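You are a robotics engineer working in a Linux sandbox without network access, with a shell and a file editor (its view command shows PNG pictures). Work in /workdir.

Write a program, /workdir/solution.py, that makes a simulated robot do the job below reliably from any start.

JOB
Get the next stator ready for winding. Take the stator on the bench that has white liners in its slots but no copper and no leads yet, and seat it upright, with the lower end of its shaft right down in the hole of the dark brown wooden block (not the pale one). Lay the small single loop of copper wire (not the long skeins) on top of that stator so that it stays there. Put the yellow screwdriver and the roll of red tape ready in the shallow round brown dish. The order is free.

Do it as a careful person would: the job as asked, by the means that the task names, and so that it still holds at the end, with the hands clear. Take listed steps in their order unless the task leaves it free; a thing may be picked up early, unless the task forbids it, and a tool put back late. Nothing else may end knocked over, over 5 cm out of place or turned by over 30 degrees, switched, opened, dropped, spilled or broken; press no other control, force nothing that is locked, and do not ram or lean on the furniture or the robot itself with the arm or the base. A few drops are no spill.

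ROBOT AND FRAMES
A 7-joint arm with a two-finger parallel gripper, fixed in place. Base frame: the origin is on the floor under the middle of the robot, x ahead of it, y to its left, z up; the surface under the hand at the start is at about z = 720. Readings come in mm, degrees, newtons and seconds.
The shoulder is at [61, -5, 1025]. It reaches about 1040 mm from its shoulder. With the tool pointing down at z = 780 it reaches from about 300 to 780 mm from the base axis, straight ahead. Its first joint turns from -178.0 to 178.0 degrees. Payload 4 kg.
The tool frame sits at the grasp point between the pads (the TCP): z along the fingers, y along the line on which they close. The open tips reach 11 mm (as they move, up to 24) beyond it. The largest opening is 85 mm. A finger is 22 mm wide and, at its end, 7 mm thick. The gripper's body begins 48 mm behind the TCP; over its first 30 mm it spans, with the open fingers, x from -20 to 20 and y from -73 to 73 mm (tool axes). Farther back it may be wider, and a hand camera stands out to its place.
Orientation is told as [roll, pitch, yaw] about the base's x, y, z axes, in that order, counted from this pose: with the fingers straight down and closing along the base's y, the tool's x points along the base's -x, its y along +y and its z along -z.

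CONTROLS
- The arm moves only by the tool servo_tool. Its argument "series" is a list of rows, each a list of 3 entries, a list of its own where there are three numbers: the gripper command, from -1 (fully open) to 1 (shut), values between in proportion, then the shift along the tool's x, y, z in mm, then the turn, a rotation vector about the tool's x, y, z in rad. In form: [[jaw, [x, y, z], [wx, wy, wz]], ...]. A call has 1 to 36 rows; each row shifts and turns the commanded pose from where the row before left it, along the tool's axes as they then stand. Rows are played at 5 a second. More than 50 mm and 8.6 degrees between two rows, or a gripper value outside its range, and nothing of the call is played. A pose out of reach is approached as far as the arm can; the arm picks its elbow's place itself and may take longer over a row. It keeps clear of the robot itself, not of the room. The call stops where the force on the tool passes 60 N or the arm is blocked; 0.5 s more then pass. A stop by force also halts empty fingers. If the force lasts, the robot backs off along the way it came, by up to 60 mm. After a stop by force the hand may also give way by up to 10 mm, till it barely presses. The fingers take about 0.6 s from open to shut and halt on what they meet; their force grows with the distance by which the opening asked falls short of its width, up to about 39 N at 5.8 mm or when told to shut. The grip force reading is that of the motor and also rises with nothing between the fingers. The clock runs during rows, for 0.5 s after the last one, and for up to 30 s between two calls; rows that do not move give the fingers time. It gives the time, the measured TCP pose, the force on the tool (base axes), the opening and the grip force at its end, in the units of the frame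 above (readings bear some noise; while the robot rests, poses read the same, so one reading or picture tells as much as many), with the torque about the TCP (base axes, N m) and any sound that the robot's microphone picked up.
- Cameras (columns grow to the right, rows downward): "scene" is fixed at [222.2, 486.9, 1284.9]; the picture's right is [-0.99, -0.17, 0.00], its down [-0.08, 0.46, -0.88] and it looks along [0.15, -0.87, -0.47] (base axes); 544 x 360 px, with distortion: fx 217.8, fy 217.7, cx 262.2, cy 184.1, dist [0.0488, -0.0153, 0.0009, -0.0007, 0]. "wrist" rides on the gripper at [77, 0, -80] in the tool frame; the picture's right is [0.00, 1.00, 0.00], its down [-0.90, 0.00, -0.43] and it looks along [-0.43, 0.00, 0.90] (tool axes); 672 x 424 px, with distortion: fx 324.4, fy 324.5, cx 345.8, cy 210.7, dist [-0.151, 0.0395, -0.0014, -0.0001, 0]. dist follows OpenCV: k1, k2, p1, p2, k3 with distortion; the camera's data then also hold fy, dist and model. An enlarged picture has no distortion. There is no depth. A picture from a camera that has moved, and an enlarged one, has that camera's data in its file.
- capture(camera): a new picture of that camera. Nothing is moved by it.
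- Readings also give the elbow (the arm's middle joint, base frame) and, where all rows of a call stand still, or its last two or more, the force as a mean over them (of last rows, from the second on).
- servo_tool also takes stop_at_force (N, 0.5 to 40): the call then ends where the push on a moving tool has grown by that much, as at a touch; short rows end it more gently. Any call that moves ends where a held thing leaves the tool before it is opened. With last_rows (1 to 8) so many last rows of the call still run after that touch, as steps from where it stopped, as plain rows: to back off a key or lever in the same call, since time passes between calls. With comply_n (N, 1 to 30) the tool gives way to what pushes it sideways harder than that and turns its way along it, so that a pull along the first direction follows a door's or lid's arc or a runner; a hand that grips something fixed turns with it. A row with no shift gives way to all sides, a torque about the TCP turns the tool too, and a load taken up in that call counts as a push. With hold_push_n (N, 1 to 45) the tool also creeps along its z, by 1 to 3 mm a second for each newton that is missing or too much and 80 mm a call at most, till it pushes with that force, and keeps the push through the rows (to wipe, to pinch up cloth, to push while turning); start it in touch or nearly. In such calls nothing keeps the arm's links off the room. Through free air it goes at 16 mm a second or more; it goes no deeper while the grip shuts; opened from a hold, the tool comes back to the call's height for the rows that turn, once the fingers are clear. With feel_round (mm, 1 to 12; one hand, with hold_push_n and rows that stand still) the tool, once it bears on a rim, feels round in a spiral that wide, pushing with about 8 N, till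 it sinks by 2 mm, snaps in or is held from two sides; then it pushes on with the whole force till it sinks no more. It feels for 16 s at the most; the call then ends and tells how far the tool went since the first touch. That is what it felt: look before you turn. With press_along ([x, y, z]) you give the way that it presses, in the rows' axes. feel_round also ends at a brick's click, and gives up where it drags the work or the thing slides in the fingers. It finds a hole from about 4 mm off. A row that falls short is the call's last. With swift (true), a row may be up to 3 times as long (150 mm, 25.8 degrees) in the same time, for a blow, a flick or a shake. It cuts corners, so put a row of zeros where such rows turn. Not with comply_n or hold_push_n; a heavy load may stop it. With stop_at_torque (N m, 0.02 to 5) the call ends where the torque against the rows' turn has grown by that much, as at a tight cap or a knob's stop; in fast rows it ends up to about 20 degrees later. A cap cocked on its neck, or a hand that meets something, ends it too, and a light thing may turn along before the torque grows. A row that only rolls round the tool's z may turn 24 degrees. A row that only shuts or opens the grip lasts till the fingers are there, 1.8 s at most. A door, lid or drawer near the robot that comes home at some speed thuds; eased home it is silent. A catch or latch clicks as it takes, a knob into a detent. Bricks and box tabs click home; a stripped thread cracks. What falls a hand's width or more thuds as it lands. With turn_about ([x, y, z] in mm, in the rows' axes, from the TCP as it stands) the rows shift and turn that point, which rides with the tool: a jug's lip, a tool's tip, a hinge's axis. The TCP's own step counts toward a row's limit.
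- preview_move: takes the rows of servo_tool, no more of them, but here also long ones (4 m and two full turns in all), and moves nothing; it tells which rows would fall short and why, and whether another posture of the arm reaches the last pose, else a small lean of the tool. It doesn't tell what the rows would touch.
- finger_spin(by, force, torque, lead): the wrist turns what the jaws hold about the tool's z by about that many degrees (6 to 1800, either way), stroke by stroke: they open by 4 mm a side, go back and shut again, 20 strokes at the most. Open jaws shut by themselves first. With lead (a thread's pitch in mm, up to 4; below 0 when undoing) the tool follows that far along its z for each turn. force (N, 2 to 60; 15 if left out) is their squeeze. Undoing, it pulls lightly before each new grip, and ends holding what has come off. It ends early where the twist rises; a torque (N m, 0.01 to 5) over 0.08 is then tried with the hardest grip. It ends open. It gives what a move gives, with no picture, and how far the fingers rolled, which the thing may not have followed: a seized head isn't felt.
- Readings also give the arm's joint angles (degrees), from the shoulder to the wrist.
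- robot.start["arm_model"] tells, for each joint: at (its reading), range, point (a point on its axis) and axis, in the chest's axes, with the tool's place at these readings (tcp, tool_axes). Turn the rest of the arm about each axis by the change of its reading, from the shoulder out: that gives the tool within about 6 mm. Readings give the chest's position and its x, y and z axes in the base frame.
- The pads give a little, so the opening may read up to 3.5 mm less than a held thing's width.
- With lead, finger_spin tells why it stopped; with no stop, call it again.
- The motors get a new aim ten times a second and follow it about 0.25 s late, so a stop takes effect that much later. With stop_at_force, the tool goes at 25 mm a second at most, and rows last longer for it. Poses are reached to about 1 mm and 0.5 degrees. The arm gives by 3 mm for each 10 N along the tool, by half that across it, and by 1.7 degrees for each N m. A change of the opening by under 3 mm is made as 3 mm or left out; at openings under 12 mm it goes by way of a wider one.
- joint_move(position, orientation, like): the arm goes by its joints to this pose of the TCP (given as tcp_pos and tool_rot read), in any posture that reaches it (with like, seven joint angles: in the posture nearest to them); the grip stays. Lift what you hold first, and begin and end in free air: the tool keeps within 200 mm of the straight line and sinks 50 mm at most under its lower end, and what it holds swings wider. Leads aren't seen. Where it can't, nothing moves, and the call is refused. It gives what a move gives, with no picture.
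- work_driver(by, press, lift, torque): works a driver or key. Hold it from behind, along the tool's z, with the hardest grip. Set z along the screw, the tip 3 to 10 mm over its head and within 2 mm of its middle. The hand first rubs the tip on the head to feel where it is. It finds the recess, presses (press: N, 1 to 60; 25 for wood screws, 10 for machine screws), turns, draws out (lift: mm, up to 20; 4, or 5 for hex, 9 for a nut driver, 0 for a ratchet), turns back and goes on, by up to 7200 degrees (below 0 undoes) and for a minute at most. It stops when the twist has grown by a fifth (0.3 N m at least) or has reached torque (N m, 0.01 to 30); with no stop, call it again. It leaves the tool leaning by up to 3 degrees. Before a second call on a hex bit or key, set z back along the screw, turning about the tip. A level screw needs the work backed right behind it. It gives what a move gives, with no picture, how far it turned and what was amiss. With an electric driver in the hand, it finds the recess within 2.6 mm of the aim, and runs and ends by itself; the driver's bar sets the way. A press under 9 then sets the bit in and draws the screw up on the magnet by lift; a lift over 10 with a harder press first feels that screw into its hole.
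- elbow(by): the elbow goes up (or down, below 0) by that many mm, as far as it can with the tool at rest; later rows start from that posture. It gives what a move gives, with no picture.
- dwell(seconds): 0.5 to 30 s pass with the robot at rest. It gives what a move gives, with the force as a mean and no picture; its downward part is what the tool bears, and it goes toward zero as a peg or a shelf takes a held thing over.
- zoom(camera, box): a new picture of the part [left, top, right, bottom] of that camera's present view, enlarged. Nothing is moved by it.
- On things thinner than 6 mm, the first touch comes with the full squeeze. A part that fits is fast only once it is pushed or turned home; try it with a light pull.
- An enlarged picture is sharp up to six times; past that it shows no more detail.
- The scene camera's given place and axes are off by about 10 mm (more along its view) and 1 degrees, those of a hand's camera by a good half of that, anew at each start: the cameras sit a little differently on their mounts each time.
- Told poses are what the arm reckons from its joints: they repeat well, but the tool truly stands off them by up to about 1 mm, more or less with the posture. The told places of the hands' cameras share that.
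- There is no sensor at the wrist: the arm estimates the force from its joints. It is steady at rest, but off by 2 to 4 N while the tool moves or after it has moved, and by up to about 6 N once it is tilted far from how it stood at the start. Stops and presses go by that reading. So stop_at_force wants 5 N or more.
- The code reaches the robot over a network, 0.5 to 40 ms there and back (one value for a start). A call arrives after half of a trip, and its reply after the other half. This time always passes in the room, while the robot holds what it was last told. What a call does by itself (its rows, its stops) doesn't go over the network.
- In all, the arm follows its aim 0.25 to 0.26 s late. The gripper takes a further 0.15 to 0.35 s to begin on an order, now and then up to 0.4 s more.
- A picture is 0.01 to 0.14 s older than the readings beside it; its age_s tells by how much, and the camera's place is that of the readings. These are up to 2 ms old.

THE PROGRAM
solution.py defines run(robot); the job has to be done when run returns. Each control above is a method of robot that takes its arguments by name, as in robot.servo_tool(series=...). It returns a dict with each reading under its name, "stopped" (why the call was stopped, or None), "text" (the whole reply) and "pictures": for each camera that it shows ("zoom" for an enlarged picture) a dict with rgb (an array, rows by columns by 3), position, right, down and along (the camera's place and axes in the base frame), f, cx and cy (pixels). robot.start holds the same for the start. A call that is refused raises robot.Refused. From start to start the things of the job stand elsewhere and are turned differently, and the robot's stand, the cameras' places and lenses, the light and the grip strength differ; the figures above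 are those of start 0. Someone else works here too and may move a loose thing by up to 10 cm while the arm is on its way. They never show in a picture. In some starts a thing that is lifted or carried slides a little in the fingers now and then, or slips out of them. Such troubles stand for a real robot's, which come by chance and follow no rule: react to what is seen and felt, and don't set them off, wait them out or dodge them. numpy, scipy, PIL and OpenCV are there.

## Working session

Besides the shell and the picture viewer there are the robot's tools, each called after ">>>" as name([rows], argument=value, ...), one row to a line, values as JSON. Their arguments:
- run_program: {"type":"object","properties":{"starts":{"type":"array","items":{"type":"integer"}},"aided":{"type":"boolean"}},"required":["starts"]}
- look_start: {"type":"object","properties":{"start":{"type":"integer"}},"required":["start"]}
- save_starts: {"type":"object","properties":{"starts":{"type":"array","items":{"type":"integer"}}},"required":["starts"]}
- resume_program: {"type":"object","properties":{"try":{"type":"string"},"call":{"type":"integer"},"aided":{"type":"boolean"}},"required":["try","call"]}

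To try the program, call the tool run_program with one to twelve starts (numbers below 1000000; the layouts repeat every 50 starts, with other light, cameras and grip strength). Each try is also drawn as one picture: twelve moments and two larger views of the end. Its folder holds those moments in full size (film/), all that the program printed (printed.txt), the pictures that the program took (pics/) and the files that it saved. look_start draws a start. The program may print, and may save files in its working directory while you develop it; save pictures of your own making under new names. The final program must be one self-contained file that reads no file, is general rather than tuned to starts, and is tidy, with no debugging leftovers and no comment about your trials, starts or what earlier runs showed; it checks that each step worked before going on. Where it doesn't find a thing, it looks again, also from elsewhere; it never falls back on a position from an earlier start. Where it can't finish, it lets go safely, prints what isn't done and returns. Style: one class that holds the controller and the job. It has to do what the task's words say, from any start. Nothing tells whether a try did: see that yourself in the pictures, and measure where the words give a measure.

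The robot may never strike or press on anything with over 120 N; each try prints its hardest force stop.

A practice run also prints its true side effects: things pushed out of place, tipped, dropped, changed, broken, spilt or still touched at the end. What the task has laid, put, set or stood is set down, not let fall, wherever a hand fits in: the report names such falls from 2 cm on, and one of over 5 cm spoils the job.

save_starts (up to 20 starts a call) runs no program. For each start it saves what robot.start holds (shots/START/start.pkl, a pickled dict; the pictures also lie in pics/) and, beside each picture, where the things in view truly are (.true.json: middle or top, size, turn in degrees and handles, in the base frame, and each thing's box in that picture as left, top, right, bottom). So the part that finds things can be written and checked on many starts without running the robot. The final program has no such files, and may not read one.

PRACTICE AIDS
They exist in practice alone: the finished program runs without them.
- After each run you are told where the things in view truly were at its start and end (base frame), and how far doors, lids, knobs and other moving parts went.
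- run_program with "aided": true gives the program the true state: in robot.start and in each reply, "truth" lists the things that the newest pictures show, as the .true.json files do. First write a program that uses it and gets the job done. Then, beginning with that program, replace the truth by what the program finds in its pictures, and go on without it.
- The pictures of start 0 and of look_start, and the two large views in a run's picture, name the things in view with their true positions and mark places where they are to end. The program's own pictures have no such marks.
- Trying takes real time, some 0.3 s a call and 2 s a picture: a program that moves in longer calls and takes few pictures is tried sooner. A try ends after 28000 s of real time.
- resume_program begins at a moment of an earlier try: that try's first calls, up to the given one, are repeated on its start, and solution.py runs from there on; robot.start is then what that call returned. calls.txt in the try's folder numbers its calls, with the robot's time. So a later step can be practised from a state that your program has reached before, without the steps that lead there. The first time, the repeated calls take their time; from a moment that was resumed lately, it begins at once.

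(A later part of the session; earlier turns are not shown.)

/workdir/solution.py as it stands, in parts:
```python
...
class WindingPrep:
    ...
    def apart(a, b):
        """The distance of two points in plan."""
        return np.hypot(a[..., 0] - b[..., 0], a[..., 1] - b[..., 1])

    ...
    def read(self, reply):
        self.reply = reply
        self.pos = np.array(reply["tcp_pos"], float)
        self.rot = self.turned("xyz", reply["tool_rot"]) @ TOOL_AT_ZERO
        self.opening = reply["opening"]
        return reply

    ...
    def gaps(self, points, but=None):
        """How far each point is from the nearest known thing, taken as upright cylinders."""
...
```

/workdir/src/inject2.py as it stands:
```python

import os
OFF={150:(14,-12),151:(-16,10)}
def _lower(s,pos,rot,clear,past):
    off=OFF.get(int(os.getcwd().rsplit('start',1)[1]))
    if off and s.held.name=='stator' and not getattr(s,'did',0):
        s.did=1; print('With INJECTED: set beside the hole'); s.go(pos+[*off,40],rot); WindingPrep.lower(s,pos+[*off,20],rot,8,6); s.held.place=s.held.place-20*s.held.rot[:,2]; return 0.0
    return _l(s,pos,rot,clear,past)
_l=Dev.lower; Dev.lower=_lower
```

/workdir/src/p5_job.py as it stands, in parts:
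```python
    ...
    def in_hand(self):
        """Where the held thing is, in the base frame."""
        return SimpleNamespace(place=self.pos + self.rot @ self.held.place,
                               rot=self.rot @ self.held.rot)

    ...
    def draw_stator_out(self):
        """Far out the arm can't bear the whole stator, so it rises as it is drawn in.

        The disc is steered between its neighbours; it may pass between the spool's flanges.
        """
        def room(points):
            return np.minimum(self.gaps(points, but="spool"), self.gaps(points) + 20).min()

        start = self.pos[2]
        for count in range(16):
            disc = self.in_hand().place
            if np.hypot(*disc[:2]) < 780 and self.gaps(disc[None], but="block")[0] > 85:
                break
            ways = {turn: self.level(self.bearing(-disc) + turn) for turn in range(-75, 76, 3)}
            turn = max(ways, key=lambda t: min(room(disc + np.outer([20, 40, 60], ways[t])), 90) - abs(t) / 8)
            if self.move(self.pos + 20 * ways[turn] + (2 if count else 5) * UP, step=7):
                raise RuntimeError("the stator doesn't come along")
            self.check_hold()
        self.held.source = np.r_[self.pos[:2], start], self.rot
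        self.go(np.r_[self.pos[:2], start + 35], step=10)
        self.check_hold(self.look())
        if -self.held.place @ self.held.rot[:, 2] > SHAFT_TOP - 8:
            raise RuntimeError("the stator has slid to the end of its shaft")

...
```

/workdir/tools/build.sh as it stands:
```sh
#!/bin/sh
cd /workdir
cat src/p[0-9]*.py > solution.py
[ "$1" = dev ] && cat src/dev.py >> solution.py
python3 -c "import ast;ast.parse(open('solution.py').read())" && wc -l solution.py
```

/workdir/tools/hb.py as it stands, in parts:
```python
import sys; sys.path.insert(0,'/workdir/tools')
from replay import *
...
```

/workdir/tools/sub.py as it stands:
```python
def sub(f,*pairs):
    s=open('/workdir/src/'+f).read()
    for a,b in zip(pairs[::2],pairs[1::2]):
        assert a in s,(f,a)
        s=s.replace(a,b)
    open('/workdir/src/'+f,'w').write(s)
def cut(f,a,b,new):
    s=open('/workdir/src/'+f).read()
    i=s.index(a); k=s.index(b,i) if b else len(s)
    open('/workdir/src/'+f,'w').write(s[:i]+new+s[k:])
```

```bash
cd /workdir && for s in 150 151; do echo == $s; grep -E "stator|LOWER|With" runs/041_start$s/log.txt | grep -v "truth stator" | cut -c1-150; done
```

```text
== 150
NOTE stator (array([905.1,  39.9, 757.2]), 'yaw -1 tilt 19.4 p0.94 e0.40')
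CAL [ 3.6 -0.8 -3.2 -0.2  0.5 -0.6] [43.4  1.7  1.3] [('spool', array([882.5, 152.5, 812. ]), 0.86), ('wound stator', array([817.5, -77.5, 765. ]), 0.
LOWER 2.4
LOWER -1.6
NOTE stator (array([904.9,  39.8, 760.2]), 'yaw -1 tilt 18.8 p0.80 e0.65')
NOTE stator (array([905.2,  39.2, 759.1]), 'yaw -2 tilt 18.4 p0.74 e0.62')
      truth lined stator [740.0, 87.0, 810.0] -81.0 19
  #75 LOOK 15 draw_stator_out
HOLD stator [-40.8   0.1  23.3] moved [-0.2  0.1  0.1] turned [-0.9 -0.6 -0.3] e0.38
      truth lined stator [547.0, -10.0, 847.0] 39.0 2
HOLD stator [-38.7  -0.7  24.7] moved [ 2.1 -0.8  1.4] turned [-0.2  1.8  1.1] e0.37
      truth lined stator [430.0, 80.0, 838.0] 39.0 1
  #80 LOOK 17 seat_stator
HOLD stator [-38.5  -0.8  24.6] moved [ 0.2 -0.  -0.1] turned [ 0.   0.1 -0.1] e0.36
With INJECTED: set beside the hole
      truth lined stator [444.0, 68.0, 822.0] 39.0 0
NOTE stator False
NOTE stator (array([442.9,  68.7, 804. ]), 'yaw -12 tilt 0.1 p0.84 e0.42')
CONFIRM stator False 
NOTE stator (array([442.5,  68.4, 803.7]), 'yaw 13 tilt 0.3 p0.86 e0.52')
CONFIRM stator False 
NOTE stator (array([442.5,  68.4, 804. ]), 'yaw -13 tilt 0.3 p0.86 e0.57')
NOTE stator (array([442.5,  68.2, 803.7]), 'yaw -13 tilt 0.2 p0.78 e0.56')
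      truth lined stator [267.0, 41.0, 857.0] 39.0 0
  #114 LOOK 23 draw_stator_out
HOLD stator [-39.8  -0.5  23.3] moved [ 0.9 -0.5 -0.9] turned [ 0.1  0.1 -0.1] e0.35
      truth lined stator [545.0, -13.0, 847.0] 39.0 0
HOLD stator [-40.   -0.8  23.3] moved [-0.2 -0.3 -0. ] turned [-0.1 -0.1  0.2] e0.36
      truth lined stator [430.0, 81.0, 841.0] 39.0 0
  #118 LOOK 25 seat_stator
HOLD stator [-39.9  -0.8  23.3] moved [ 0. -0.  0.] turned [-0.   0.1  0. ] e0.34
LOWER 1.5
      truth lined stator [430.0, 80.0, 802.0] 39.0 0
NOTE stator (array([429.1,  81.4, 784.5]), 'yaw -12 tilt 0.2 p0.81 e0.56')
CONFIRM stator True 
NOTE stator (array([429.1,  81. , 784.5]), 'yaw -13 tilt 0.4 p0.74 e0.60')
LOWER 0.6
NOTE stator (array([428.7,  81.3, 785.1]), 'yaw 13 tilt 0.3 p0.82 e0.53')
NOTE stator (array([428.8,  81.7, 785.7]), 'yaw 13 tilt 0.3 p0.82 e0.52')
CONFIRM stator True 
NOTE stator (array([428.9,  81.4, 786. ]), 'yaw 13 tilt 0.5 p0.82 e0.51')
== 151
NOTE stator (array([905.7,  38.9, 758.2]), 'yaw -1 tilt 18.9 p0.96 e0.54')
CAL [-1.8 -1.4 -1.8  0.7  0.7  0.3] [43.   2.5  1.8] [('spool', array([887.5, 150. , 812. ]), 0.84), ('wound stator', array([817.5, -72.5, 765. ]), 0.
LOWER 4.0
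LOWER 1.0
NOTE stator (array([905.6,  38.6, 760.3]), 'yaw -1 tilt 18.7 p0.85 e0.68')
NOTE stator (array([905.3,  38.6, 759.6]), 'yaw -1 tilt 18.8 p0.77 e0.69')
      truth lined stator [760.0, 79.0, 810.0] -82.0 9
  #73 LOOK 15 draw_stator_out
HOLD stator [-36.1   1.   30.4] moved [4.9 1.  7.1] turned [-1.4 12.9  0.6] e0.49
      truth lined stator [544.0, -12.0, 846.0] 38.0 4
HOLD stator [-35.   -0.1  33.7] moved [ 1.  -1.1  3.3] turned [-0.2  3.8  0.3] e0.48
      truth lined stator [430.0, 81.0, 842.0] 38.0 0
  #79 LOOK 17 seat_stator
HOLD stator [-35.1  -0.1  33.8] moved [-0.1 -0.1  0.1] turned [ 0.2 -0.3 -0.3] e0.56
With INJECTED: set beside the hole
      truth lined stator [414.0, 89.0, 822.0] 38.0 0
NOTE stator False
NOTE stator (array([414.5,  90.8, 806.9]), 'yaw -14 tilt 0.6 p0.84 e0.38')
CONFIRM stator False 
NOTE stator (array([413.8,  89.5, 804.3]), 'yaw 12 tilt 0.3 p0.86 e0.52')
CONFIRM stator False 
NOTE stator (array([413.9,  89.5, 804.4]), 'yaw -14 tilt 0.3 p0.86 e0.57')
NOTE stator (array([413.7,  89.3, 804.1]), 'yaw 12 tilt 0.1 p0.83 e0.65')
      truth lined stator [414.0, 90.0, 857.0] 38.0 0
  #104 LOOK 23 draw_stator_out
HOLD stator [-40.5   0.8  23. ] moved [ 0.1  0.8 -0.2] turned [ 0.1  0.1 -0.5] e0.42
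      truth lined stator [534.0, -23.0, 844.0] -178.0 5
HOLD stator [-42.1  -0.3  28.1] moved [-1.7 -1.1  5.2] turned [ 3.6  4.9 -1.4] e0.45
      truth lined stator [429.0, 80.0, 841.0] -168.0 1
  #108 LOOK 25 seat_stator
HOLD stator [-42.2  -0.3  28.1] moved [-0.1  0.1  0. ] turned [ 0.2  0.1 -0.1] e0.41
LOWER 1.2
      truth lined stator [430.0, 80.0, 802.0] -168.0 0
NOTE stator (array([429.8,  81.1, 784.6]), 'yaw -14 tilt 0.4 p0.85 e0.61')
CONFIRM stator True 
NOTE stator (array([429.8,  81.2, 784. ]), 'yaw -14 tilt 0.4 p0.81 e0.66')
LOWER 1.1
NOTE stator (array([429.5,  81.2, 785.2]), 'yaw -14 tilt 0.2 p0.81 e0.58')
NOTE stator (array([429.9,  80.8, 784.7]), 'yaw 12 tilt 0.2 p0.82 e0.58')
CONFIRM stator True 
NOTE stator (array([429.8,  80.8, 784.2]), 'yaw -14 tilt 0.2 p0.81 e0.57')
```

```bash
cd /workdir && sed -n '/^CAL/,/CONFIRM tape True/p' runs/041_start129/log.txt | grep -v "truth stator" | cut -c1-170 | head -48
```

```text
CAL [ 0.1 -0.7 -7.9  0.4  0.1 -0. ] [41.   2.4  1.4] [('spool', array([887.5, 150. , 812. ]), 0.87), ('wound stator', array([817.5, -75. , 765. ]), 0.65)]
  #17 servo t=51 [696.1  85.7 953. ] [   0.    6. -110.] op 85.1 F [-0.9 -1.5  1.1] q [-10  56 -48  47  33  85  48] 
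  #18 servo t=55 [ 398.2 -482.4  808.3] [   0.    0. -105.] op 85.1 F [ 0.1 -0.9  0.1] q [-77  60 -48  71  45  67 102] 
  #19 LOOK 7 hover
NOTE tape (array([ 397.9, -482.8,  739. ]), 'yaw 0 tilt 0.0 p0.91 e0.73')
  #20 servo t=56 [ 398.3 -482.3  809.1] [   0.    0. -105.] op 85.1 F [-0.2 -1.3  0.5] q [-77  60 -48  71  45  67 102] 
  #21 servo t=58 [ 397.9 -482.4  784.4] [   0.    0. -105.] op 85.1 F [ 0.7 -0.7  1.3] q [-77  62 -48  72  47  65 100] 
  #22 servo t=60 [ 398.  -482.8  744.4] [  -0.   -0. -105.] op 85.1 F [-0.1  0.4  0.5] q [-76  66 -46  73  48  61  99] 
  #23 servo t=62 [ 398.  -482.7  744.4] [  -0.   -0. -105.] op 0.0 F [0.  0.3 0.6] q [-76  66 -46  73  48  61  99] 
With the tape: the fingers missed the tape.
  #24 servo t=63 [ 398.  -482.7  744.4] [  -0.   -0. -105.] op 14.7 F [0.  0.3 0.6] q [-76  66 -46  73  48  61  99] 
  #25 servo t=65 [ 397.9 -482.7  814.6] [  -0.   -0. -105.] op 14.7 F [-0.2 -0.4  1.7] q [-77  60 -48  71  44  68 102] 
  #26 servo t=66 [ 397.9 -482.8  814.6] [  -0.   -0. -105.] op 84.8 F [-0.1 -0.4  1.7] q [-76  60 -48  71  44  68 102] 
  #27 servo t=68 [ 394.2 -225.2  929.5] [   0.   16. -100.] op 84.8 F [ 1.1 -1.1  2.3] q [-83  43 -66  97  25  69  92] 
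      truth insulating tape [426.0, -388.0, 729.0] -58.0 0
  #28 LOOK 8 overlook
NOTE dish (array([ 393.9, -218.9,  760. ]), 'yaw 0 tilt 0.0 p0.81 e0.79')
NOTE tape False
  #29 servo t=70 [ 394.4 -225.6  929.2] [   0.   16. -100.] op 84.8 F [ 1.1 -1.   2.3] q [-83  43 -66  97  25  69  92] 
  #30 servo t=72 [ 395.7 -487.7  908.1] [   0.   16. -120.] op 84.8 F [-0.7 -1.4  1.7] q [-80  61 -54  52  30  87 102] 
  #31 LOOK 9 overlook
NOTE tape (array([ 426.1, -387.8,  739. ]), 'yaw 0 tilt 0.0 p0.91 e0.78')
CONFIRM tape False 
  #32 servo t=73 [ 395.7 -487.6  908.3] [   0.   16. -120.] op 84.8 F [-0.7 -1.3  1.8] q [-80  60 -54  52  30  87 102] 
  #33 servo t=75 [ 426.3 -388.1  809.8] [   0.   -0. -120.] op 84.8 F [ 0.  -1.1  1.4] q [-71  54 -45  85  42  59  75] 
      truth thick copper skein [852.0, -331.0, 725.0] None None
  #34 LOOK 10 hover
NOTE tape (array([ 426.2, -388.2,  739. ]), 'yaw 0 tilt 0.0 p0.91 e0.81')
  #35 servo t=76 [ 426.3 -388.3  809.9] [   0.   -0. -120.] op 84.8 F [-0.2 -1.   1.7] q [-71  54 -45  85  42  59  75] 
  #36 servo t=77 [ 425.6 -387.4  784.1] [  -0.   -0. -120.] op 84.8 F [-0.2 -1.   1.1] q [-70  56 -44  86  44  56  74] 
  #37 servo t=80 [ 426.9 -388.4  745.1] [  -0.    0. -120.] op 84.8 F [-0.2 -1.6  0. ] q [-70  59 -41  86  45  52  74] 
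  #38 servo t=82 [ 426.8 -388.2  745.4] [   0.    0. -120.] op 62.1 F [ 0.4 -1.8  0.8] q [-69  59 -41  87  46  52  73] 
  #39 servo t=83 [ 426.4 -388.5  775.6] [   0.    0. -120.] op 62.1 F [-0.6 -1.2 -0.3] q [-70  57 -44  86  44  55  74] 
  #40 servo t=84 [ 426.8 -388.4  811.3] [   0.    0. -120.] op 62.1 F [ 0.7 -1.3  0.4] q [-71  54 -45  85  42  59  76] 
  #41 servo t=85 [ 369.9 -259.5  812.3] [  -0.    0. -120.] op 62.1 F [ 0.2 -0.2  0.9] q [-71  42 -46 112  43  45  60] 
  #42 servo t=86 [ 370.6 -261.1  807. ] [  -0.    0. -120.] op 62.1 F [ 1.5 -0.2  1.5] q [-71  43 -46 112  43  45  60] 
      truth insulating tape [370.0, -261.0, 791.0] -58.0 0
  #43 LOOK 11 hover
HOLD tape [0.8 0.5 4.9] moved [ 1.   0.5 -1.5] turned [ 0.4 -0.5  1.6] e0.73
NOTE dish (array([ 395.6, -216.7,  760. ]), 'yaw 0 tilt 0.0 p0.72 e0.59')
  #44 servo t=89 [ 370.7 -258.1  774.9] [   1.    1. -119.] op 62.1 F [ 0.5 -0.5  1.4] q [-69  45 -42 114  48  39  57] 
  #45 servo t=92 [ 372.2 -258.2  751.7] [   1.    0. -118.] op 62.1 F [ 0.  -0.7  1.4] q [-66  48 -39 114  51  35  55] stopped in row 11: the force on the tool changed by
LOWER 1.9
  #46 servo t=93 [ 372.2 -258.2  751.8] [   1.    0. -118.] op 72.8 F [ 0.  -0.8  1.7] q [-66  48 -39 114  51  35  55] 
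  #47 servo t=95 [ 372.6 -258.   812.2] [   1.    0. -118.] op 72.8 F [ 1.4 -0.2  1. ] q [-71  42 -46 112  43  44  62] 
  #48 servo t=96 [ 372.6 -258.   812.2] [   1.    0. -118.] op 85.1 F [ 1.4 -0.3  1.2] q [-71  42 -46 112  43  44  62] 
  #49 servo t=97 [ 392.1 -222.1  928.5] [   0.   15. -120.] op 85.1 F [-0.9 -0.3  0.7] q [-86  38 -65 103  22  60  76] 
      truth insulating tape [373.0, -258.0, 735.0] -56.0 4
```

```bash
cd /workdir && python - <<'E'
import sys; sys.path.insert(0,'/workdir/tools')
from sub import *
sub('p5_job.py','''        The disc is steered between its neighbours; it may pass between the spool's flanges.
''','''        The disc is steered between its neighbours; it may pass between the spool's flanges.
        From the block it is lifted straight up.
''','''        start = self.pos[2]
        for count in range(16):
''','''        start = self.pos[2]
        on_block = self.apart(self.in_hand().place, self.things["block"].place) < 70
        for count in range(0 if on_block else 16):
''','''self.gaps(disc[None], but="block")[0] > 85''','''self.gaps(disc[None], but="block")[0] > 85''')
E
grep -n '"block"' src/p5_job.py; tools/build.sh dev && cat src/inject2.py >> solution.py && sed -i 's/^OFF=.*/OFF={152:(-13,-13)}/' solution.py && python -c "import ast;ast.parse(open('solution.py').read())"
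```

```text
22:        for name in ("dish", "block", *HOMES):
296:        on_block = self.apart(self.in_hand().place, self.things["block"].place) < 70
299:            if np.hypot(*disc[:2]) < 780 and self.gaps(disc[None], but="block")[0] > 85:
323:                cost = (self.awkwardness(pos, tool, "block") + self.awkwardness(aside, tool, "block")
329:        if "block" not in self.things:
330:            self.locate("block")
337:            pos, rot = self.hover("block", self.plan_seating)
341:            pose = self.tool_for(self.things["block"].place - (HOLE_DEPTH + SHAFT_END) * UP,
1173 solution.py
```

>>> run_program(starts=[152,136,137,138,139,153])

```text
start 152: the program ran to its end; ended at 352 s after 149 calls; force stops 0; side effects: none; picture: runs/042_start152/film.png
truly, at the start (base frame, mm): taped screwdriver middle [706.0, -168.0, 729.0], turned 21.0 degrees; ceiling fan cover middle [376.0, -131.0, 740.0], turned -166.0 degrees; insulating tape middle [382.0, -394.0, 729.0], turned 147.0 degrees; lined stator middle [909.0, 33.0, 776.0], turned -81.0 degrees; dark varnishing stand bore top [430.0, 80.0, 744.0], turned -90.0 degrees; small copper coil middle [714.0, -34.0, 723.0]; dark varnishing stand middle [430.0, 80.0, 742.0], turned -90.0 degrees; stator lead middle [827.0, -63.0, 825.0]; stator lead middle [831.0, -36.0, 810.0]
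truly, at the end (base frame, mm): taped screwdriver middle [347.0, -126.0, 751.0], turned -150.0 degrees; ceiling fan cover middle [376.0, -131.0, 740.0], turned -166.0 degrees; insulating tape middle [366.0, -176.0, 736.0], turned 157.0 degrees; lined stator middle [430.0, 81.0, 802.0], turned -170.0 degrees; dark varnishing stand bore top [430.0, 80.0, 744.0], turned -90.0 degrees; small copper coil middle [432.0, 84.0, 795.0]; stator bearing middle [430.0, 81.0, 799.0], turned to -0.1 degrees (shut 0.0, open 360.0); dark varnishing stand middle [430.0, 80.0, 742.0], turned -90.0 degrees; tool drawer middle [410.0, -101.0, 586.0], slid to 0.0 (shut 0.0, open 320.0); woven sack middle [757.0, -94.0, 721.0], its own corners [[540.0, 195.0, 721.0], [558.0, -381.0, 722.0], [982.0, -398.0, 721.0], [995.0, 216.0, 721.0]], 100% lying open; flowered oilcloth middle [761.0, -107.0, 720.0], its own corners [[550.0, 185.0, 720.0], [566.0, -407.0, 720.0], [978.0, -413.0, 720.0], [985.0, 194.0, 720.0]], 100% lying open
truly, parts that move: pliers handle turns from 0 (shut) to 32 (open) degrees: -0 at the start, -0 to -0 on the way, 0 at the end; stator bearing turns from 0 (shut) to 360 (open) degrees: 0 at the start, -0.2 to 0 on the way, -0.1 at the end; tool drawer slides from 0 (shut) to 320 (open) mm: 0 at the start, 0 to 0 on the way, 0 at the end
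With INJECTED: set beside the hole
The job is done.

start 136: the program ran to its end; ended at 263 s after 126 calls; force stops 0; side effects: none; picture: runs/042_start136/film.png
truly, at the start (base frame, mm): taped screwdriver middle [706.0, -168.0, 729.0], turned 21.0 degrees; ceiling fan cover middle [312.0, -225.0, 740.0], turned -155.0 degrees; insulating tape middle [396.0, -486.0, 729.0], turned -87.0 degrees; lined stator middle [909.0, 34.0, 776.0], turned -81.0 degrees; dark varnishing stand bore top [430.0, 80.0, 744.0], turned -90.0 degrees; small copper coil middle [714.0, -33.0, 723.0]; dark varnishing stand middle [430.0, 80.0, 742.0], turned -90.0 degrees; stator lead middle [827.0, -63.0, 825.0]; stator lead middle [831.0, -35.0, 810.0]; woven sack middle [757.0, -93.0, 721.0], its own corners [[537.0, 196.0, 721.0], [558.0, -381.0, 722.0], [982.0, -398.0, 721.0], [995.0, 216.0, 721.0]], 100% lying open; flowered oilcloth middle [761.0, -107.0, 720.0], its own corners [[549.0, 186.0, 720.0], [566.0, -407.0, 720.0], [978.0, -413.0, 720.0], [985.0, 195.0, 720.0]], 100% lying open; stator lead middle [837.0, -31.0, 808.0]; pliers handle middle [756.0, -221.0, 730.0], turned to -0.0 degrees (shut 0.0, open 32.0); half-wound stator middle [820.0, -68.0, 778.0], turned -91.0 degrees; pliers middle [775.0, -236.0, 730.0], turned 38.0 degrees; pipe drift middle [842.0, -219.0, 729.0], turned -9.0 degrees
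truly, at the end (base frame, mm): taped screwdriver middle [338.0, -233.0, 751.0], turned 11.0 degrees; ceiling fan cover middle [312.0, -225.0, 740.0], turned -155.0 degrees; insulating tape middle [323.0, -182.0, 736.0], turned -97.0 degrees; lined stator middle [431.0, 81.0, 802.0], turned 37.0 degrees; small copper coil middle [434.0, 82.0, 791.0]; stator bearing middle [431.0, 81.0, 799.0], turned to 0.1 degrees (shut 0.0, open 360.0); dark varnishing stand middle [430.0, 80.0, 742.0], turned -90.0 degrees; tool drawer middle [410.0, -101.0, 586.0], slid to 0.0 (shut 0.0, open 320.0); woven sack middle [757.0, -93.0, 721.0], its own corners [[542.0, 195.0, 721.0], [558.0, -380.0, 722.0], [982.0, -398.0, 721.0], [995.0, 216.0, 721.0]], 100% lying open; stator lead middle [831.0, -35.0, 810.0]; stator lead middle [837.0, -31.0, 808.0]; flowered oilcloth middle [762.0, -107.0, 720.0], its own corners [[550.0, 185.0, 720.0], [566.0, -407.0, 720.0], [978.0, -413.0, 720.0], [985.0, 195.0, 720.0]], 100% lying open
truly, parts that move: pliers handle turns from 0 (shut) to 32 (open) degrees: -0 at the start, -0 to -0 on the way, 0 at the end; stator bearing turns from 0 (shut) to 360 (open) degrees: 0 at the start, 0 to 0.1 on the way, 0.1 at the end; tape drawer slides from 0 (shut) to 320 (open) mm: 0 at the start, 0 to 0 on the way, 0 at the end; tool drawer slides from 0 (shut) to 320 (open) mm: 0 at the start, 0 to 0 on the way, 0 at the end
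The job is done.

start 137: the program ran to its end; ended at 306 s after 156 calls; force stops 0; side effects: none; picture: runs/042_start137/film.png
truly, at the start (base frame, mm): taped screwdriver middle [706.0, -168.0, 729.0], turned 21.0 degrees; ceiling fan cover middle [366.0, -180.0, 740.0], turned -27.0 degrees; insulating tape middle [542.0, -510.0, 729.0], turned -13.0 degrees; lined stator middle [909.0, 33.0, 776.0], turned -81.0 degrees; dark varnishing stand bore top [430.0, 80.0, 744.0], turned -90.0 degrees; small copper coil middle [714.0, -34.0, 723.0]; dark varnishing stand middle [430.0, 80.0, 742.0], turned -90.0 degrees; stator lead middle [827.0, -63.0, 825.0]; stator lead middle [831.0, -36.0, 810.0]; stator lead middle [837.0, -31.0, 808.0]; woven sack middle [757.0, -93.0, 721.0], its own corners [[537.0, 196.0, 721.0], [558.0, -381.0, 722.0], [982.0, -398.0, 721.0], [995.0, 216.0, 721.0]], 100% lying open; flowered oilcloth middle [761.0, -107.0, 720.0], its own corners [[549.0, 186.0, 720.0], [566.0, -407.0, 720.0], [978.0, -413.0, 720.0], [985.0, 194.0, 720.0]], 100% lying open; half-wound stator middle [820.0, -68.0, 778.0], turned -91.0 degrees; pliers handle middle [756.0, -221.0, 730.0], turned to -0.0 degrees (shut 0.0, open 32.0); stator bearing middle [908.0, 34.0, 773.0], turned to 0.0 degrees (shut 0.0, open 360.0); pliers middle [775.0, -236.0, 730.0], turned 38.0 degrees
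truly, at the end (base frame, mm): taped screwdriver middle [338.0, -188.0, 751.0], turned -139.0 degrees; ceiling fan cover middle [366.0, -180.0, 740.0], turned -27.0 degrees; insulating tape middle [366.0, -221.0, 733.0], turned -12.0 degrees; lined stator middle [431.0, 80.0, 802.0], turned 30.0 degrees; small copper coil middle [435.0, 82.0, 791.0]; stator bearing middle [431.0, 80.0, 799.0], turned to -0.2 degrees (shut 0.0, open 360.0); dark varnishing stand middle [430.0, 80.0, 742.0], turned -90.0 degrees; tool drawer middle [410.0, -101.0, 586.0], slid to 0.0 (shut 0.0, open 320.0); woven sack middle [757.0, -93.0, 721.0], its own corners [[540.0, 196.0, 721.0], [558.0, -380.0, 722.0], [982.0, -398.0, 721.0], [995.0, 216.0, 721.0]], 100% lying open; stator lead middle [831.0, -58.0, 825.0]; stator lead middle [834.0, -31.0, 810.0]; flowered oilcloth middle [761.0, -107.0, 720.0], its own corners [[550.0, 186.0, 720.0], [566.0, -407.0, 720.0], [978.0, -413.0, 720.0], [985.0, 194.0, 720.0]], 100% lying open; stator lead middle [840.0, -26.0, 808.0]
truly, parts that move: pliers handle turns from 0 (shut) to 32 (open) degrees: -0 at the start, -0 to -0 on the way, 0 at the end; stator bearing turns from 0 (shut) to 360 (open) degrees: 0 at the start, -0.2 to 0 on the way, -0.2 at the end; tape drawer slides from 0 (shut) to 320 (open) mm: 0 at the start, 0 to 0 on the way, 0 at the end; tool drawer slides from 0 (shut) to 320 (open) mm: 0 at the start, 0 to 0 on the way, 0 at the end
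With the screwdriver: stopped in row 2: the held thing left the tool; the commanded pose is now the measured one.
With the screwdriver: stopped in row 3: the held thing left the tool; the commanded pose is now the measured one.
The job is done.

start 138: the program ran to its end; ended at 251 s after 121 calls; force stops 0; side effects: none; picture: runs/042_start138/film.png
truly, at the start (base frame, mm): taped screwdriver middle [706.0, -118.0, 729.0], turned 21.0 degrees; ceiling fan cover middle [296.0, -126.0, 740.0], turned 176.0 degrees; insulating tape middle [454.0, -415.0, 729.0], turned 134.0 degrees; lined stator middle [909.0, 83.0, 776.0], turned -81.0 degrees; dark varnishing stand bore top [430.0, 130.0, 744.0], turned -90.0 degrees; small copper coil middle [714.0, 16.0, 723.0]; dark varnishing stand middle [430.0, 130.0, 742.0], turned -90.0 degrees
truly, at the end (base frame, mm): taped screwdriver middle [268.0, -128.0, 751.0], turned -153.0 degrees; ceiling fan cover middle [296.0, -126.0, 740.0], turned 176.0 degrees; insulating tape middle [295.0, -172.0, 737.0], turned 149.0 degrees; lined stator middle [431.0, 130.0, 802.0], turned 41.0 degrees; small copper coil middle [433.0, 132.0, 794.0]; stator bearing middle [431.0, 130.0, 799.0], turned to 0.1 degrees (shut 0.0, open 360.0); dark varnishing stand middle [430.0, 130.0, 742.0], turned -90.0 degrees; woven sack middle [757.0, -43.0, 721.0], its own corners [[539.0, 246.0, 721.0], [558.0, -330.0, 722.0], [982.0, -348.0, 721.0], [995.0, 266.0, 721.0]], 100% lying open; stator lead middle [827.0, -13.0, 825.0]; stator lead middle [831.0, 14.0, 810.0]; stator lead middle [837.0, 19.0, 808.0]; flowered oilcloth middle [761.0, -57.0, 720.0], its own corners [[549.0, 235.0, 720.0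], [566.0, -357.0, 720.0], [978.0, -363.0, 720.0], [985.0, 244.0, 720.0]], 100% lying open
truly, parts that move: pliers handle turns from 0 (shut) to 32 (open) degrees: -0 at the start, -0 to -0 on the way, 0 at the end; stator bearing turns from 0 (shut) to 360 (open) degrees: 0 at the start, 0 to 0.1 on the way, 0.1 at the end
The job is done.

start 139: the program ran to its end; ended at 248 s after 121 calls; force stops 0; side effects: none; picture: runs/042_start139/film.png
truly, at the start (base frame, mm): taped screwdriver middle [706.0, -168.0, 729.0], turned 21.0 degrees; ceiling fan cover middle [320.0, -144.0, 740.0], turned 21.0 degrees; insulating tape middle [489.0, -590.0, 729.0], turned 86.0 degrees; lined stator middle [909.0, 33.0, 776.0], turned -81.0 degrees; dark varnishing stand bore top [430.0, 80.0, 744.0], turned -90.0 degrees; small copper coil middle [714.0, -34.0, 723.0]
truly, at the end (base frame, mm): taped screwdriver middle [290.0, -148.0, 751.0], turned -136.0 degrees; ceiling fan cover middle [320.0, -144.0, 740.0], turned 21.0 degrees; insulating tape middle [321.0, -186.0, 733.0], turned 89.0 degrees; lined stator middle [431.0, 80.0, 802.0], turned 39.0 degrees; small copper coil middle [433.0, 82.0, 794.0]; stator bearing middle [431.0, 80.0, 799.0], turned to -0.0 degrees (shut 0.0, open 360.0); dark varnishing stand middle [430.0, 80.0, 742.0], turned -90.0 degrees; tool drawer middle [410.0, -101.0, 586.0], slid to 0.0 (shut 0.0, open 320.0); woven sack middle [757.0, -94.0, 721.0], its own corners [[540.0, 195.0, 721.0], [558.0, -381.0, 722.0], [982.0, -398.0, 721.0], [995.0, 216.0, 721.0]], 100% lying open; stator lead middle [827.0, -63.0, 825.0]; stator lead middle [831.0, -36.0, 810.0]; stator lead middle [837.0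, -31.0, 808.0]; flowered oilcloth middle [761.0, -107.0, 720.0], its own corners [[550.0, 185.0, 720.0], [566.0, -407.0, 720.0], [978.0, -413.0, 720.0], [985.0, 194.0, 720.0]], 100% lying open
truly, parts that move: pliers handle turns from 0 (shut) to 32 (open) degrees: -0 at the start, -0 to -0 on the way, 0 at the end; stator bearing turns from 0 (shut) to 360 (open) degrees: 0 at the start, 0 to 0 on the way, -0 at the end; tape drawer slides from 0 (shut) to 320 (open) mm: 0 at the start, 0 to 0 on the way, 0 at the end; tool drawer slides from 0 (shut) to 320 (open) mm: 0 at the start, 0 to 0 on the way, 0 at the end
The job is done.

start 153: the program ran to its end; ended at 250 s after 116 calls; force stops 0; side effects: none; picture: runs/042_start153/film.png
truly, at the start (base frame, mm): taped screwdriver middle [706.0, -168.0, 729.0], turned 21.0 degrees; ceiling fan cover middle [339.0, -168.0, 740.0], turned -149.0 degrees; insulating tape middle [504.0, -586.0, 729.0], turned 89.0 degrees; lined stator middle [909.0, 33.0, 776.0], turned -81.0 degrees; dark varnishing stand bore top [430.0, 80.0, 744.0], turned -90.0 degrees; small copper coil middle [714.0, -34.0, 723.0]; dark varnishing stand middle [430.0, 80.0, 742.0], turned -90.0 degrees; pliers handle middle [756.0, -221.0, 730.0], turned to -0.0 degrees (shut 0.0, open 32.0); stator lead middle [827.0, -63.0, 825.0]; flowered oilcloth middle [761.0, -107.0, 720.0], its own corners [[549.0, 186.0, 720.0], [566.0, -407.0, 720.0], [978.0, -413.0, 720.0], [985.0, 194.0, 720.0]], 100% lying open; woven sack middle [757.0, -93.0, 721.0], its own corners [[537.0, 196.0, 721.0], [558.0, -381.0, 722.0], [982.0, -398.0, 721.0], [995.0, 216.0, 721.0]], 100% lying open; pliers middle [775.0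, -236.0, 730.0], turned 38.0 degrees; stator lead middle [831.0, -36.0, 810.0]; half-wound stator middle [820.0, -68.0, 778.0], turned -91.0 degrees; stator lead middle [837.0, -31.0, 808.0]; tool drawer middle [410.0, -101.0, 586.0], slid to 0.0 (shut 0.0, open 320.0)
truly, at the end (base frame, mm): taped screwdriver middle [311.0, -169.0, 751.0], turned -154.0 degrees; ceiling fan cover middle [339.0, -168.0, 740.0], turned -149.0 degrees; insulating tape middle [339.0, -215.0, 737.0], turned 90.0 degrees; lined stator middle [430.0, 80.0, 802.0], turned 38.0 degrees; dark varnishing stand bore top [430.0, 80.0, 744.0], turned -90.0 degrees; small copper coil middle [433.0, 81.0, 796.0]; stator bearing middle [430.0, 80.0, 799.0], turned to 0.0 degrees (shut 0.0, open 360.0); dark varnishing stand middle [430.0, 80.0, 742.0], turned -90.0 degrees; tool drawer middle [410.0, -101.0, 586.0], slid to 0.0 (shut 0.0, open 320.0); woven sack middle [757.0, -93.0, 721.0], its own corners [[540.0, 195.0, 721.0], [558.0, -381.0, 722.0], [982.0, -397.0, 721.0], [995.0, 215.0, 721.0]], 100% lying open; stator lead middle [831.0, -36.0, 810.0]; stator lead middle [837.0, -31.0, 808.0]; flowered oilcloth middle [761.0, -107.0, 720.0], its own corners [[550.0, 185.0, 720.0], [566.0, -407.0, 720.0], [978.0, -412.0, 720.0], [985.0, 192.0, 720.0]], 100% lying open
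truly, parts that move: pliers handle turns from 0 (shut) to 32 (open) degrees: -0 at the start, -0 to -0 on the way, 0 at the end; tool drawer slides from 0 (shut) to 320 (open) mm: 0 at the start, 0 to 0 on the way, 0 at the end; stator bearing turns from 0 (shut) to 360 (open) degrees: 0 at the start, 0 to 0 on the way, 0 at the end; tape drawer slides from 0 (shut) to 320 (open) mm: 0 at the start, 0 to 0 on the way, 0 at the end
The job is done.
```

```bash
cd /workdir && grep -v "truth stator" runs/042_start137/log.txt | sed -n '/CONFIRM tape True/,/CONFIRM stator True/p' | cut -c1-135 | awk '/servo|dwell/{ if ($0 ~ /op (1[0-9]|0)\./) print; next } {print}' | head -90; grep -h "HOLD stator" runs/04[12]*/log.txt | sed 's/.*e//' | sort | tr '\n' ' '
```

```text
CONFIRM tape True 
  #39 LOOK 10 hover
NOTE screwdriver (array([ 672.9, -182.5,  730. ]), 'yaw 22 tilt 0.0 p0.79 e0.46')
  #43 servo t=95 [ 672.7 -183.4  748.8] [  -0.    4. -158.] op 18.4 F [-0.4 -0.6  0.3] q [-30  63 -27  64  26  55  25] 
  #44 servo t=96 [ 672.4 -182.8  778.8] [  -0.    4. -158.] op 18.4 F [ 0.1 -0.3 -2.9] q [-30  61 -28  63  25  58  25] 
  #45 servo t=97 [ 672.7 -183.   814.9] [  -0.    4. -158.] op 0.0 F [ 0.2 -0.5 -1.1] q [-30  58 -28  62  24  62  26] stopped in row 2:
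With the screwdriver: stopped in row 2: the held thing left the tool; the commanded pose is now the measured one.
  #46 dwell t=99 [ 672.7 -183.   814.9] [  -0.    4. -158.] op 0.0 F [-0.2 -0.5 -1.5] q [-30  58 -28  62  24  62  26] 
  #51 LOOK 11 overlook
NOTE dish (array([ 365.8, -181.3,  760. ]), 'yaw 0 tilt 0.0 p0.73 e0.78')
NOTE screwdriver False
  #54 LOOK 12 overlook
NOTE screwdriver (array([ 669.9, -157.5,  730. ]), 'yaw 18 tilt 0.0 p0.67 e0.39')
CONFIRM screwdriver False 
  #57 LOOK 13 hover
NOTE screwdriver (array([ 669.8, -157.5,  730. ]), 'yaw 18 tilt 0.0 p0.72 e0.43')
  #61 servo t=122 [ 666.6 -157.8  749.2] [   0.    8. -162.] op 18.4 F [ 0.2 -0.3 -0.7] q [-29  59 -24  73  22  45  20] 
  #62 servo t=124 [ 665.7 -158.1  778. ] [   0.    7. -162.] op 18.4 F [-1.5 -1.8 -5.7] q [-29  57 -24  72  21  49  20] 
  #63 servo t=125 [ 666.6 -158.7  828. ] [   0.    8. -162.] op 0.0 F [ 0.   0.1 -1.8] q [-30  53 -26  71  20  54  21] stopped in row 3
With the screwdriver: stopped in row 3: the held thing left the tool; the commanded pose is now the measured one.
  #64 dwell t=126 [ 666.5 -158.7  827.9] [   0.    8. -162.] op 0.0 F [ 0.1 -0.2 -2.5] q [-30  53 -26  71  20  54  21] 
  #69 LOOK 14 overlook
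NOTE dish (array([ 366. , -181.1,  760. ]), 'yaw 0 tilt 0.0 p0.74 e0.78')
NOTE screwdriver False
  #72 LOOK 15 overlook
NOTE screwdriver (array([ 677.2, -181.5,  730. ]), 'yaw 3 tilt 0.0 p0.86 e0.66')
CONFIRM screwdriver False 
  #75 LOOK 16 hover
NOTE screwdriver (array([ 678.4, -181. ,  730. ]), 'yaw 3 tilt 0.0 p0.80 e0.66')
  #79 servo t=151 [ 673.1 -180.9  749.7] [   0.   12. -177.] op 18.4 F [ 0.6  0.3 -0.9] q [-28  57 -17  77  16  37  10] 
  #80 servo t=152 [ 672.9 -180.8  778.9] [   0.   12. -177.] op 18.4 F [-0.3  0.3 -2.8] q [-29  54 -19  76  17  40  10] 
  #81 servo t=153 [ 673.7 -181.6  827.3] [   0.   12. -177.] op 18.4 F [ 0.   0.3 -3.2] q [-29  51 -20  74  16  46  10] 
  #82 servo t=158 [ 366.6 -152.5  827. ] [ 0. 21. 45.] op 18.4 F [-0.4 -0.6 -0.6] q [  13   35   34  116   -1   43 -116] 
  #83 servo t=159 [ 367.5 -154.6  822.7] [-0. 20. 45.] op 18.4 F [-0.3 -0.4  1.4] q [  12   35   34  117   -1   42 -116] 
  #84 LOOK 17 hover
HOLD screwdriver [ 0.8  0.1 20.9] moved [-0.2  0.1  0.5] turned [-1.7 -4.9 -0.2] e0.46
NOTE dish (array([ 365.6, -179.8,  760. ]), 'yaw 0 tilt 0.0 p0.65 e0.64')
  #85 servo t=162 [ 368.  -151.3  791.2] [-2. 25. 45.] op 18.4 F [-0.7 -1.   1.3] q [  16   42   35  117   -1   39 -120] 
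  #86 servo t=164 [ 367.1 -152.7  766.3] [-2. 25. 45.] op 18.4 F [-2.6 -0.9  4.4] q [  15   46   34  117   -2   35 -121] 
LOWER -0.2
  #91 LOOK 18 overlook
NOTE dish (array([ 366.3, -180.3,  760. ]), 'yaw 0 tilt 0.0 p0.71 e0.81')
NOTE screwdriver (array([ 370.4, -166.7,  730. ]), 'yaw -142 tilt 0.0 p0.76 e0.43')
CONFIRM screwdriver True 
  #95 LOOK 19 overlook
NOTE stator (array([905.6,  38.5, 759. ]), 'yaw -2 tilt 18.2 p0.86 e0.67')
  #98 LOOK 20 hover
NOTE stator (array([905.3,  38.5, 759.5]), 'yaw -1 tilt 18.4 p0.79 e0.65')
  #102 servo t=192 [911.6  26.  804.6] [-13.  44. 137.] op 14.4 F [-3.1  1.5 -2.1] q [ 21  70  29  52   4  25 -61] 
  #103 servo t=193 [891.6  27.6 805.1] [-12.  44. 137.] op 14.4 F [ -0.6   1.4 -11. ] q [ 23  68  30  59   5  22 -61] 
  #104 servo t=194 [872.4  29.4 806.2] [-12.  44. 137.] op 14.4 F [ -0.1   1.7 -13.9] q [ 25  66  32  65   5  18 -62] 
  #105 servo t=196 [851.8  34.  811.3] [-13.  44. 137.] op 14.4 F [ -0.1   1.4 -13.9] q [ 28  64  33  71   5  16 -63] 
  #106 servo t=198 [833.4  39.7 815.6] [-13.  43. 137.] op 14.4 F [ -2.5   1.1 -14.7] q [ 30  62  34  75   5  14 -64] 
  #107 servo t=199 [814.7  45.2 818.5] [-13.  43. 137.] op 14.4 F [ -0.3   0.8 -14.6] q [ 32  60  35  80   5  12 -64] 
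  #108 servo t=200 [796.7  53.9 820. ] [-13.  43. 137.] op 14.4 F [ -1.    2.1 -13.8] q [ 35  59  37  83   4  10 -65] 
  #109 servo t=202 [779.7  66.5 821.8] [-13.  43. 137.] op 14.4 F [ -0.9   1.3 -13.5] q [ 38  58  38  86   4   9 -66] 
  #110 servo t=204 [760.7  73.3 824.1] [-13.  43. 137.] op 14.4 F [ -0.6   2.4 -14.6] q [ 41  57  40  90   3   8 -67] 
  #111 servo t=205 [761.   73.4 839.2] [-13.  43. 137.] op 14.4 F [ -1.8   1.3 -15.8] q [ 41  55  40  90   4  10 -66] 
  #112 LOOK 21 draw_stator_out
HOLD stator [-40.5   0.6  24.3] moved [0.1 0.6 0.2] turned [-0.3 -0.8 -0.6] e0.48
  #113 servo t=212 [761.1  73.  863. ] [-13.  43. 137.] op 14.4 F [ -2.1   1.6 -14.4] q [ 41  53  40  90   4  12 -65] 
  #114 servo t=216 [535.  -27.  876.4] [  -2.   61. -104.] op 14.4 F [  0.6  -0.9 -15.7] q [-72  89 -87  92  31  60  75] 
  #115 LOOK 22 hover
HOLD stator [-40.5  -0.   24.2] moved [-0.  -0.6 -0.1] turned [ 0.3 -0.1  0.4] e0.47
NOTE block (array([430.8,  79.7, 765. ]), 'yaw 2 tilt 0.0 p0.81 e0.61')
  #116 servo t=225 [430.3  78.6 868.6] [   1.   61. -102.] op 14.4 F [  0.3  -1.8 -15.6] q [-76  85 -81 122  38  34  63] 
  #117 LOOK 23 seat_stator
HOLD stator [-40.4   0.2  24.3] moved [0.1 0.2 0.1] turned [ 0.1  0.1 -0.1] e0.40
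  #118 servo t=232 [430.1  78.2 856.5] [  -0.   61. -104.] op 14.0 F [ -0.1  -2.3 -14.5] q [-76  86 -80 122  39  34  64] 
  #119 servo t=235 [430.   77.3 831.7] [   0.   61. -103.] op 14.0 F [  0.   -0.7 -10.5] q [-76  88 -76 122  41  33  66] stopped in row
LOWER 1.3
  #124 LOOK 24 overlook
NOTE stator (array([430.7,  80.7, 785.2]), 'yaw 4 tilt 0.6 p0.88 e0.63')
CONFIRM stator True 
CONFIRM tape True 
  #151 LOOK 31 overlook
NOTE dish (array([ 366.4, -180.8,  760. ]), 'yaw 0 tilt 0.0 p0.73 e0.75')
NOTE screwdriver (array([ 365.3, -166.2,  743.7]), 'yaw -134 tilt 3.3 p0.68 e0.55')
CONFIRM screwdriver True 
  #154 LOOK 32 overlook
NOTE stator (array([430.5,  80.8, 785. ]), 'yaw 4 tilt 0.3 p0.86 e0.61')
CONFIRM stator True 
0.34 0.34 0.35 0.35 0.36 0.36 0.37 0.38 0.38 0.40 0.41 0.41 0.41 0.41 0.41 0.41 0.42 0.42 0.42 0.42 0.42 0.42 0.42 0.43 0.44 0.44 0.45 0.45 0.45 0.47 0.48 0.48 0.48 0.49 0.49 0.49 0.52 0.53 0.55 0.56 
```

```bash
cd /workdir && tools/build.sh && python -c "import ast;ast.parse(open('solution.py').read())" && awk 'length>112{print FNR": "length}' solution.py; grep -n -i -E "inject|debug|pickle|open\(|truth|start [0-9]|trial" solution.py; md5sum solution.py; rm -rf /tmp/src_043; cp -r src /tmp/src_043; cp solution.py /tmp/solution_043.py
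```

```text
1113 solution.py
f62662fa0b13991f33df010fa670a87e  solution.py
```

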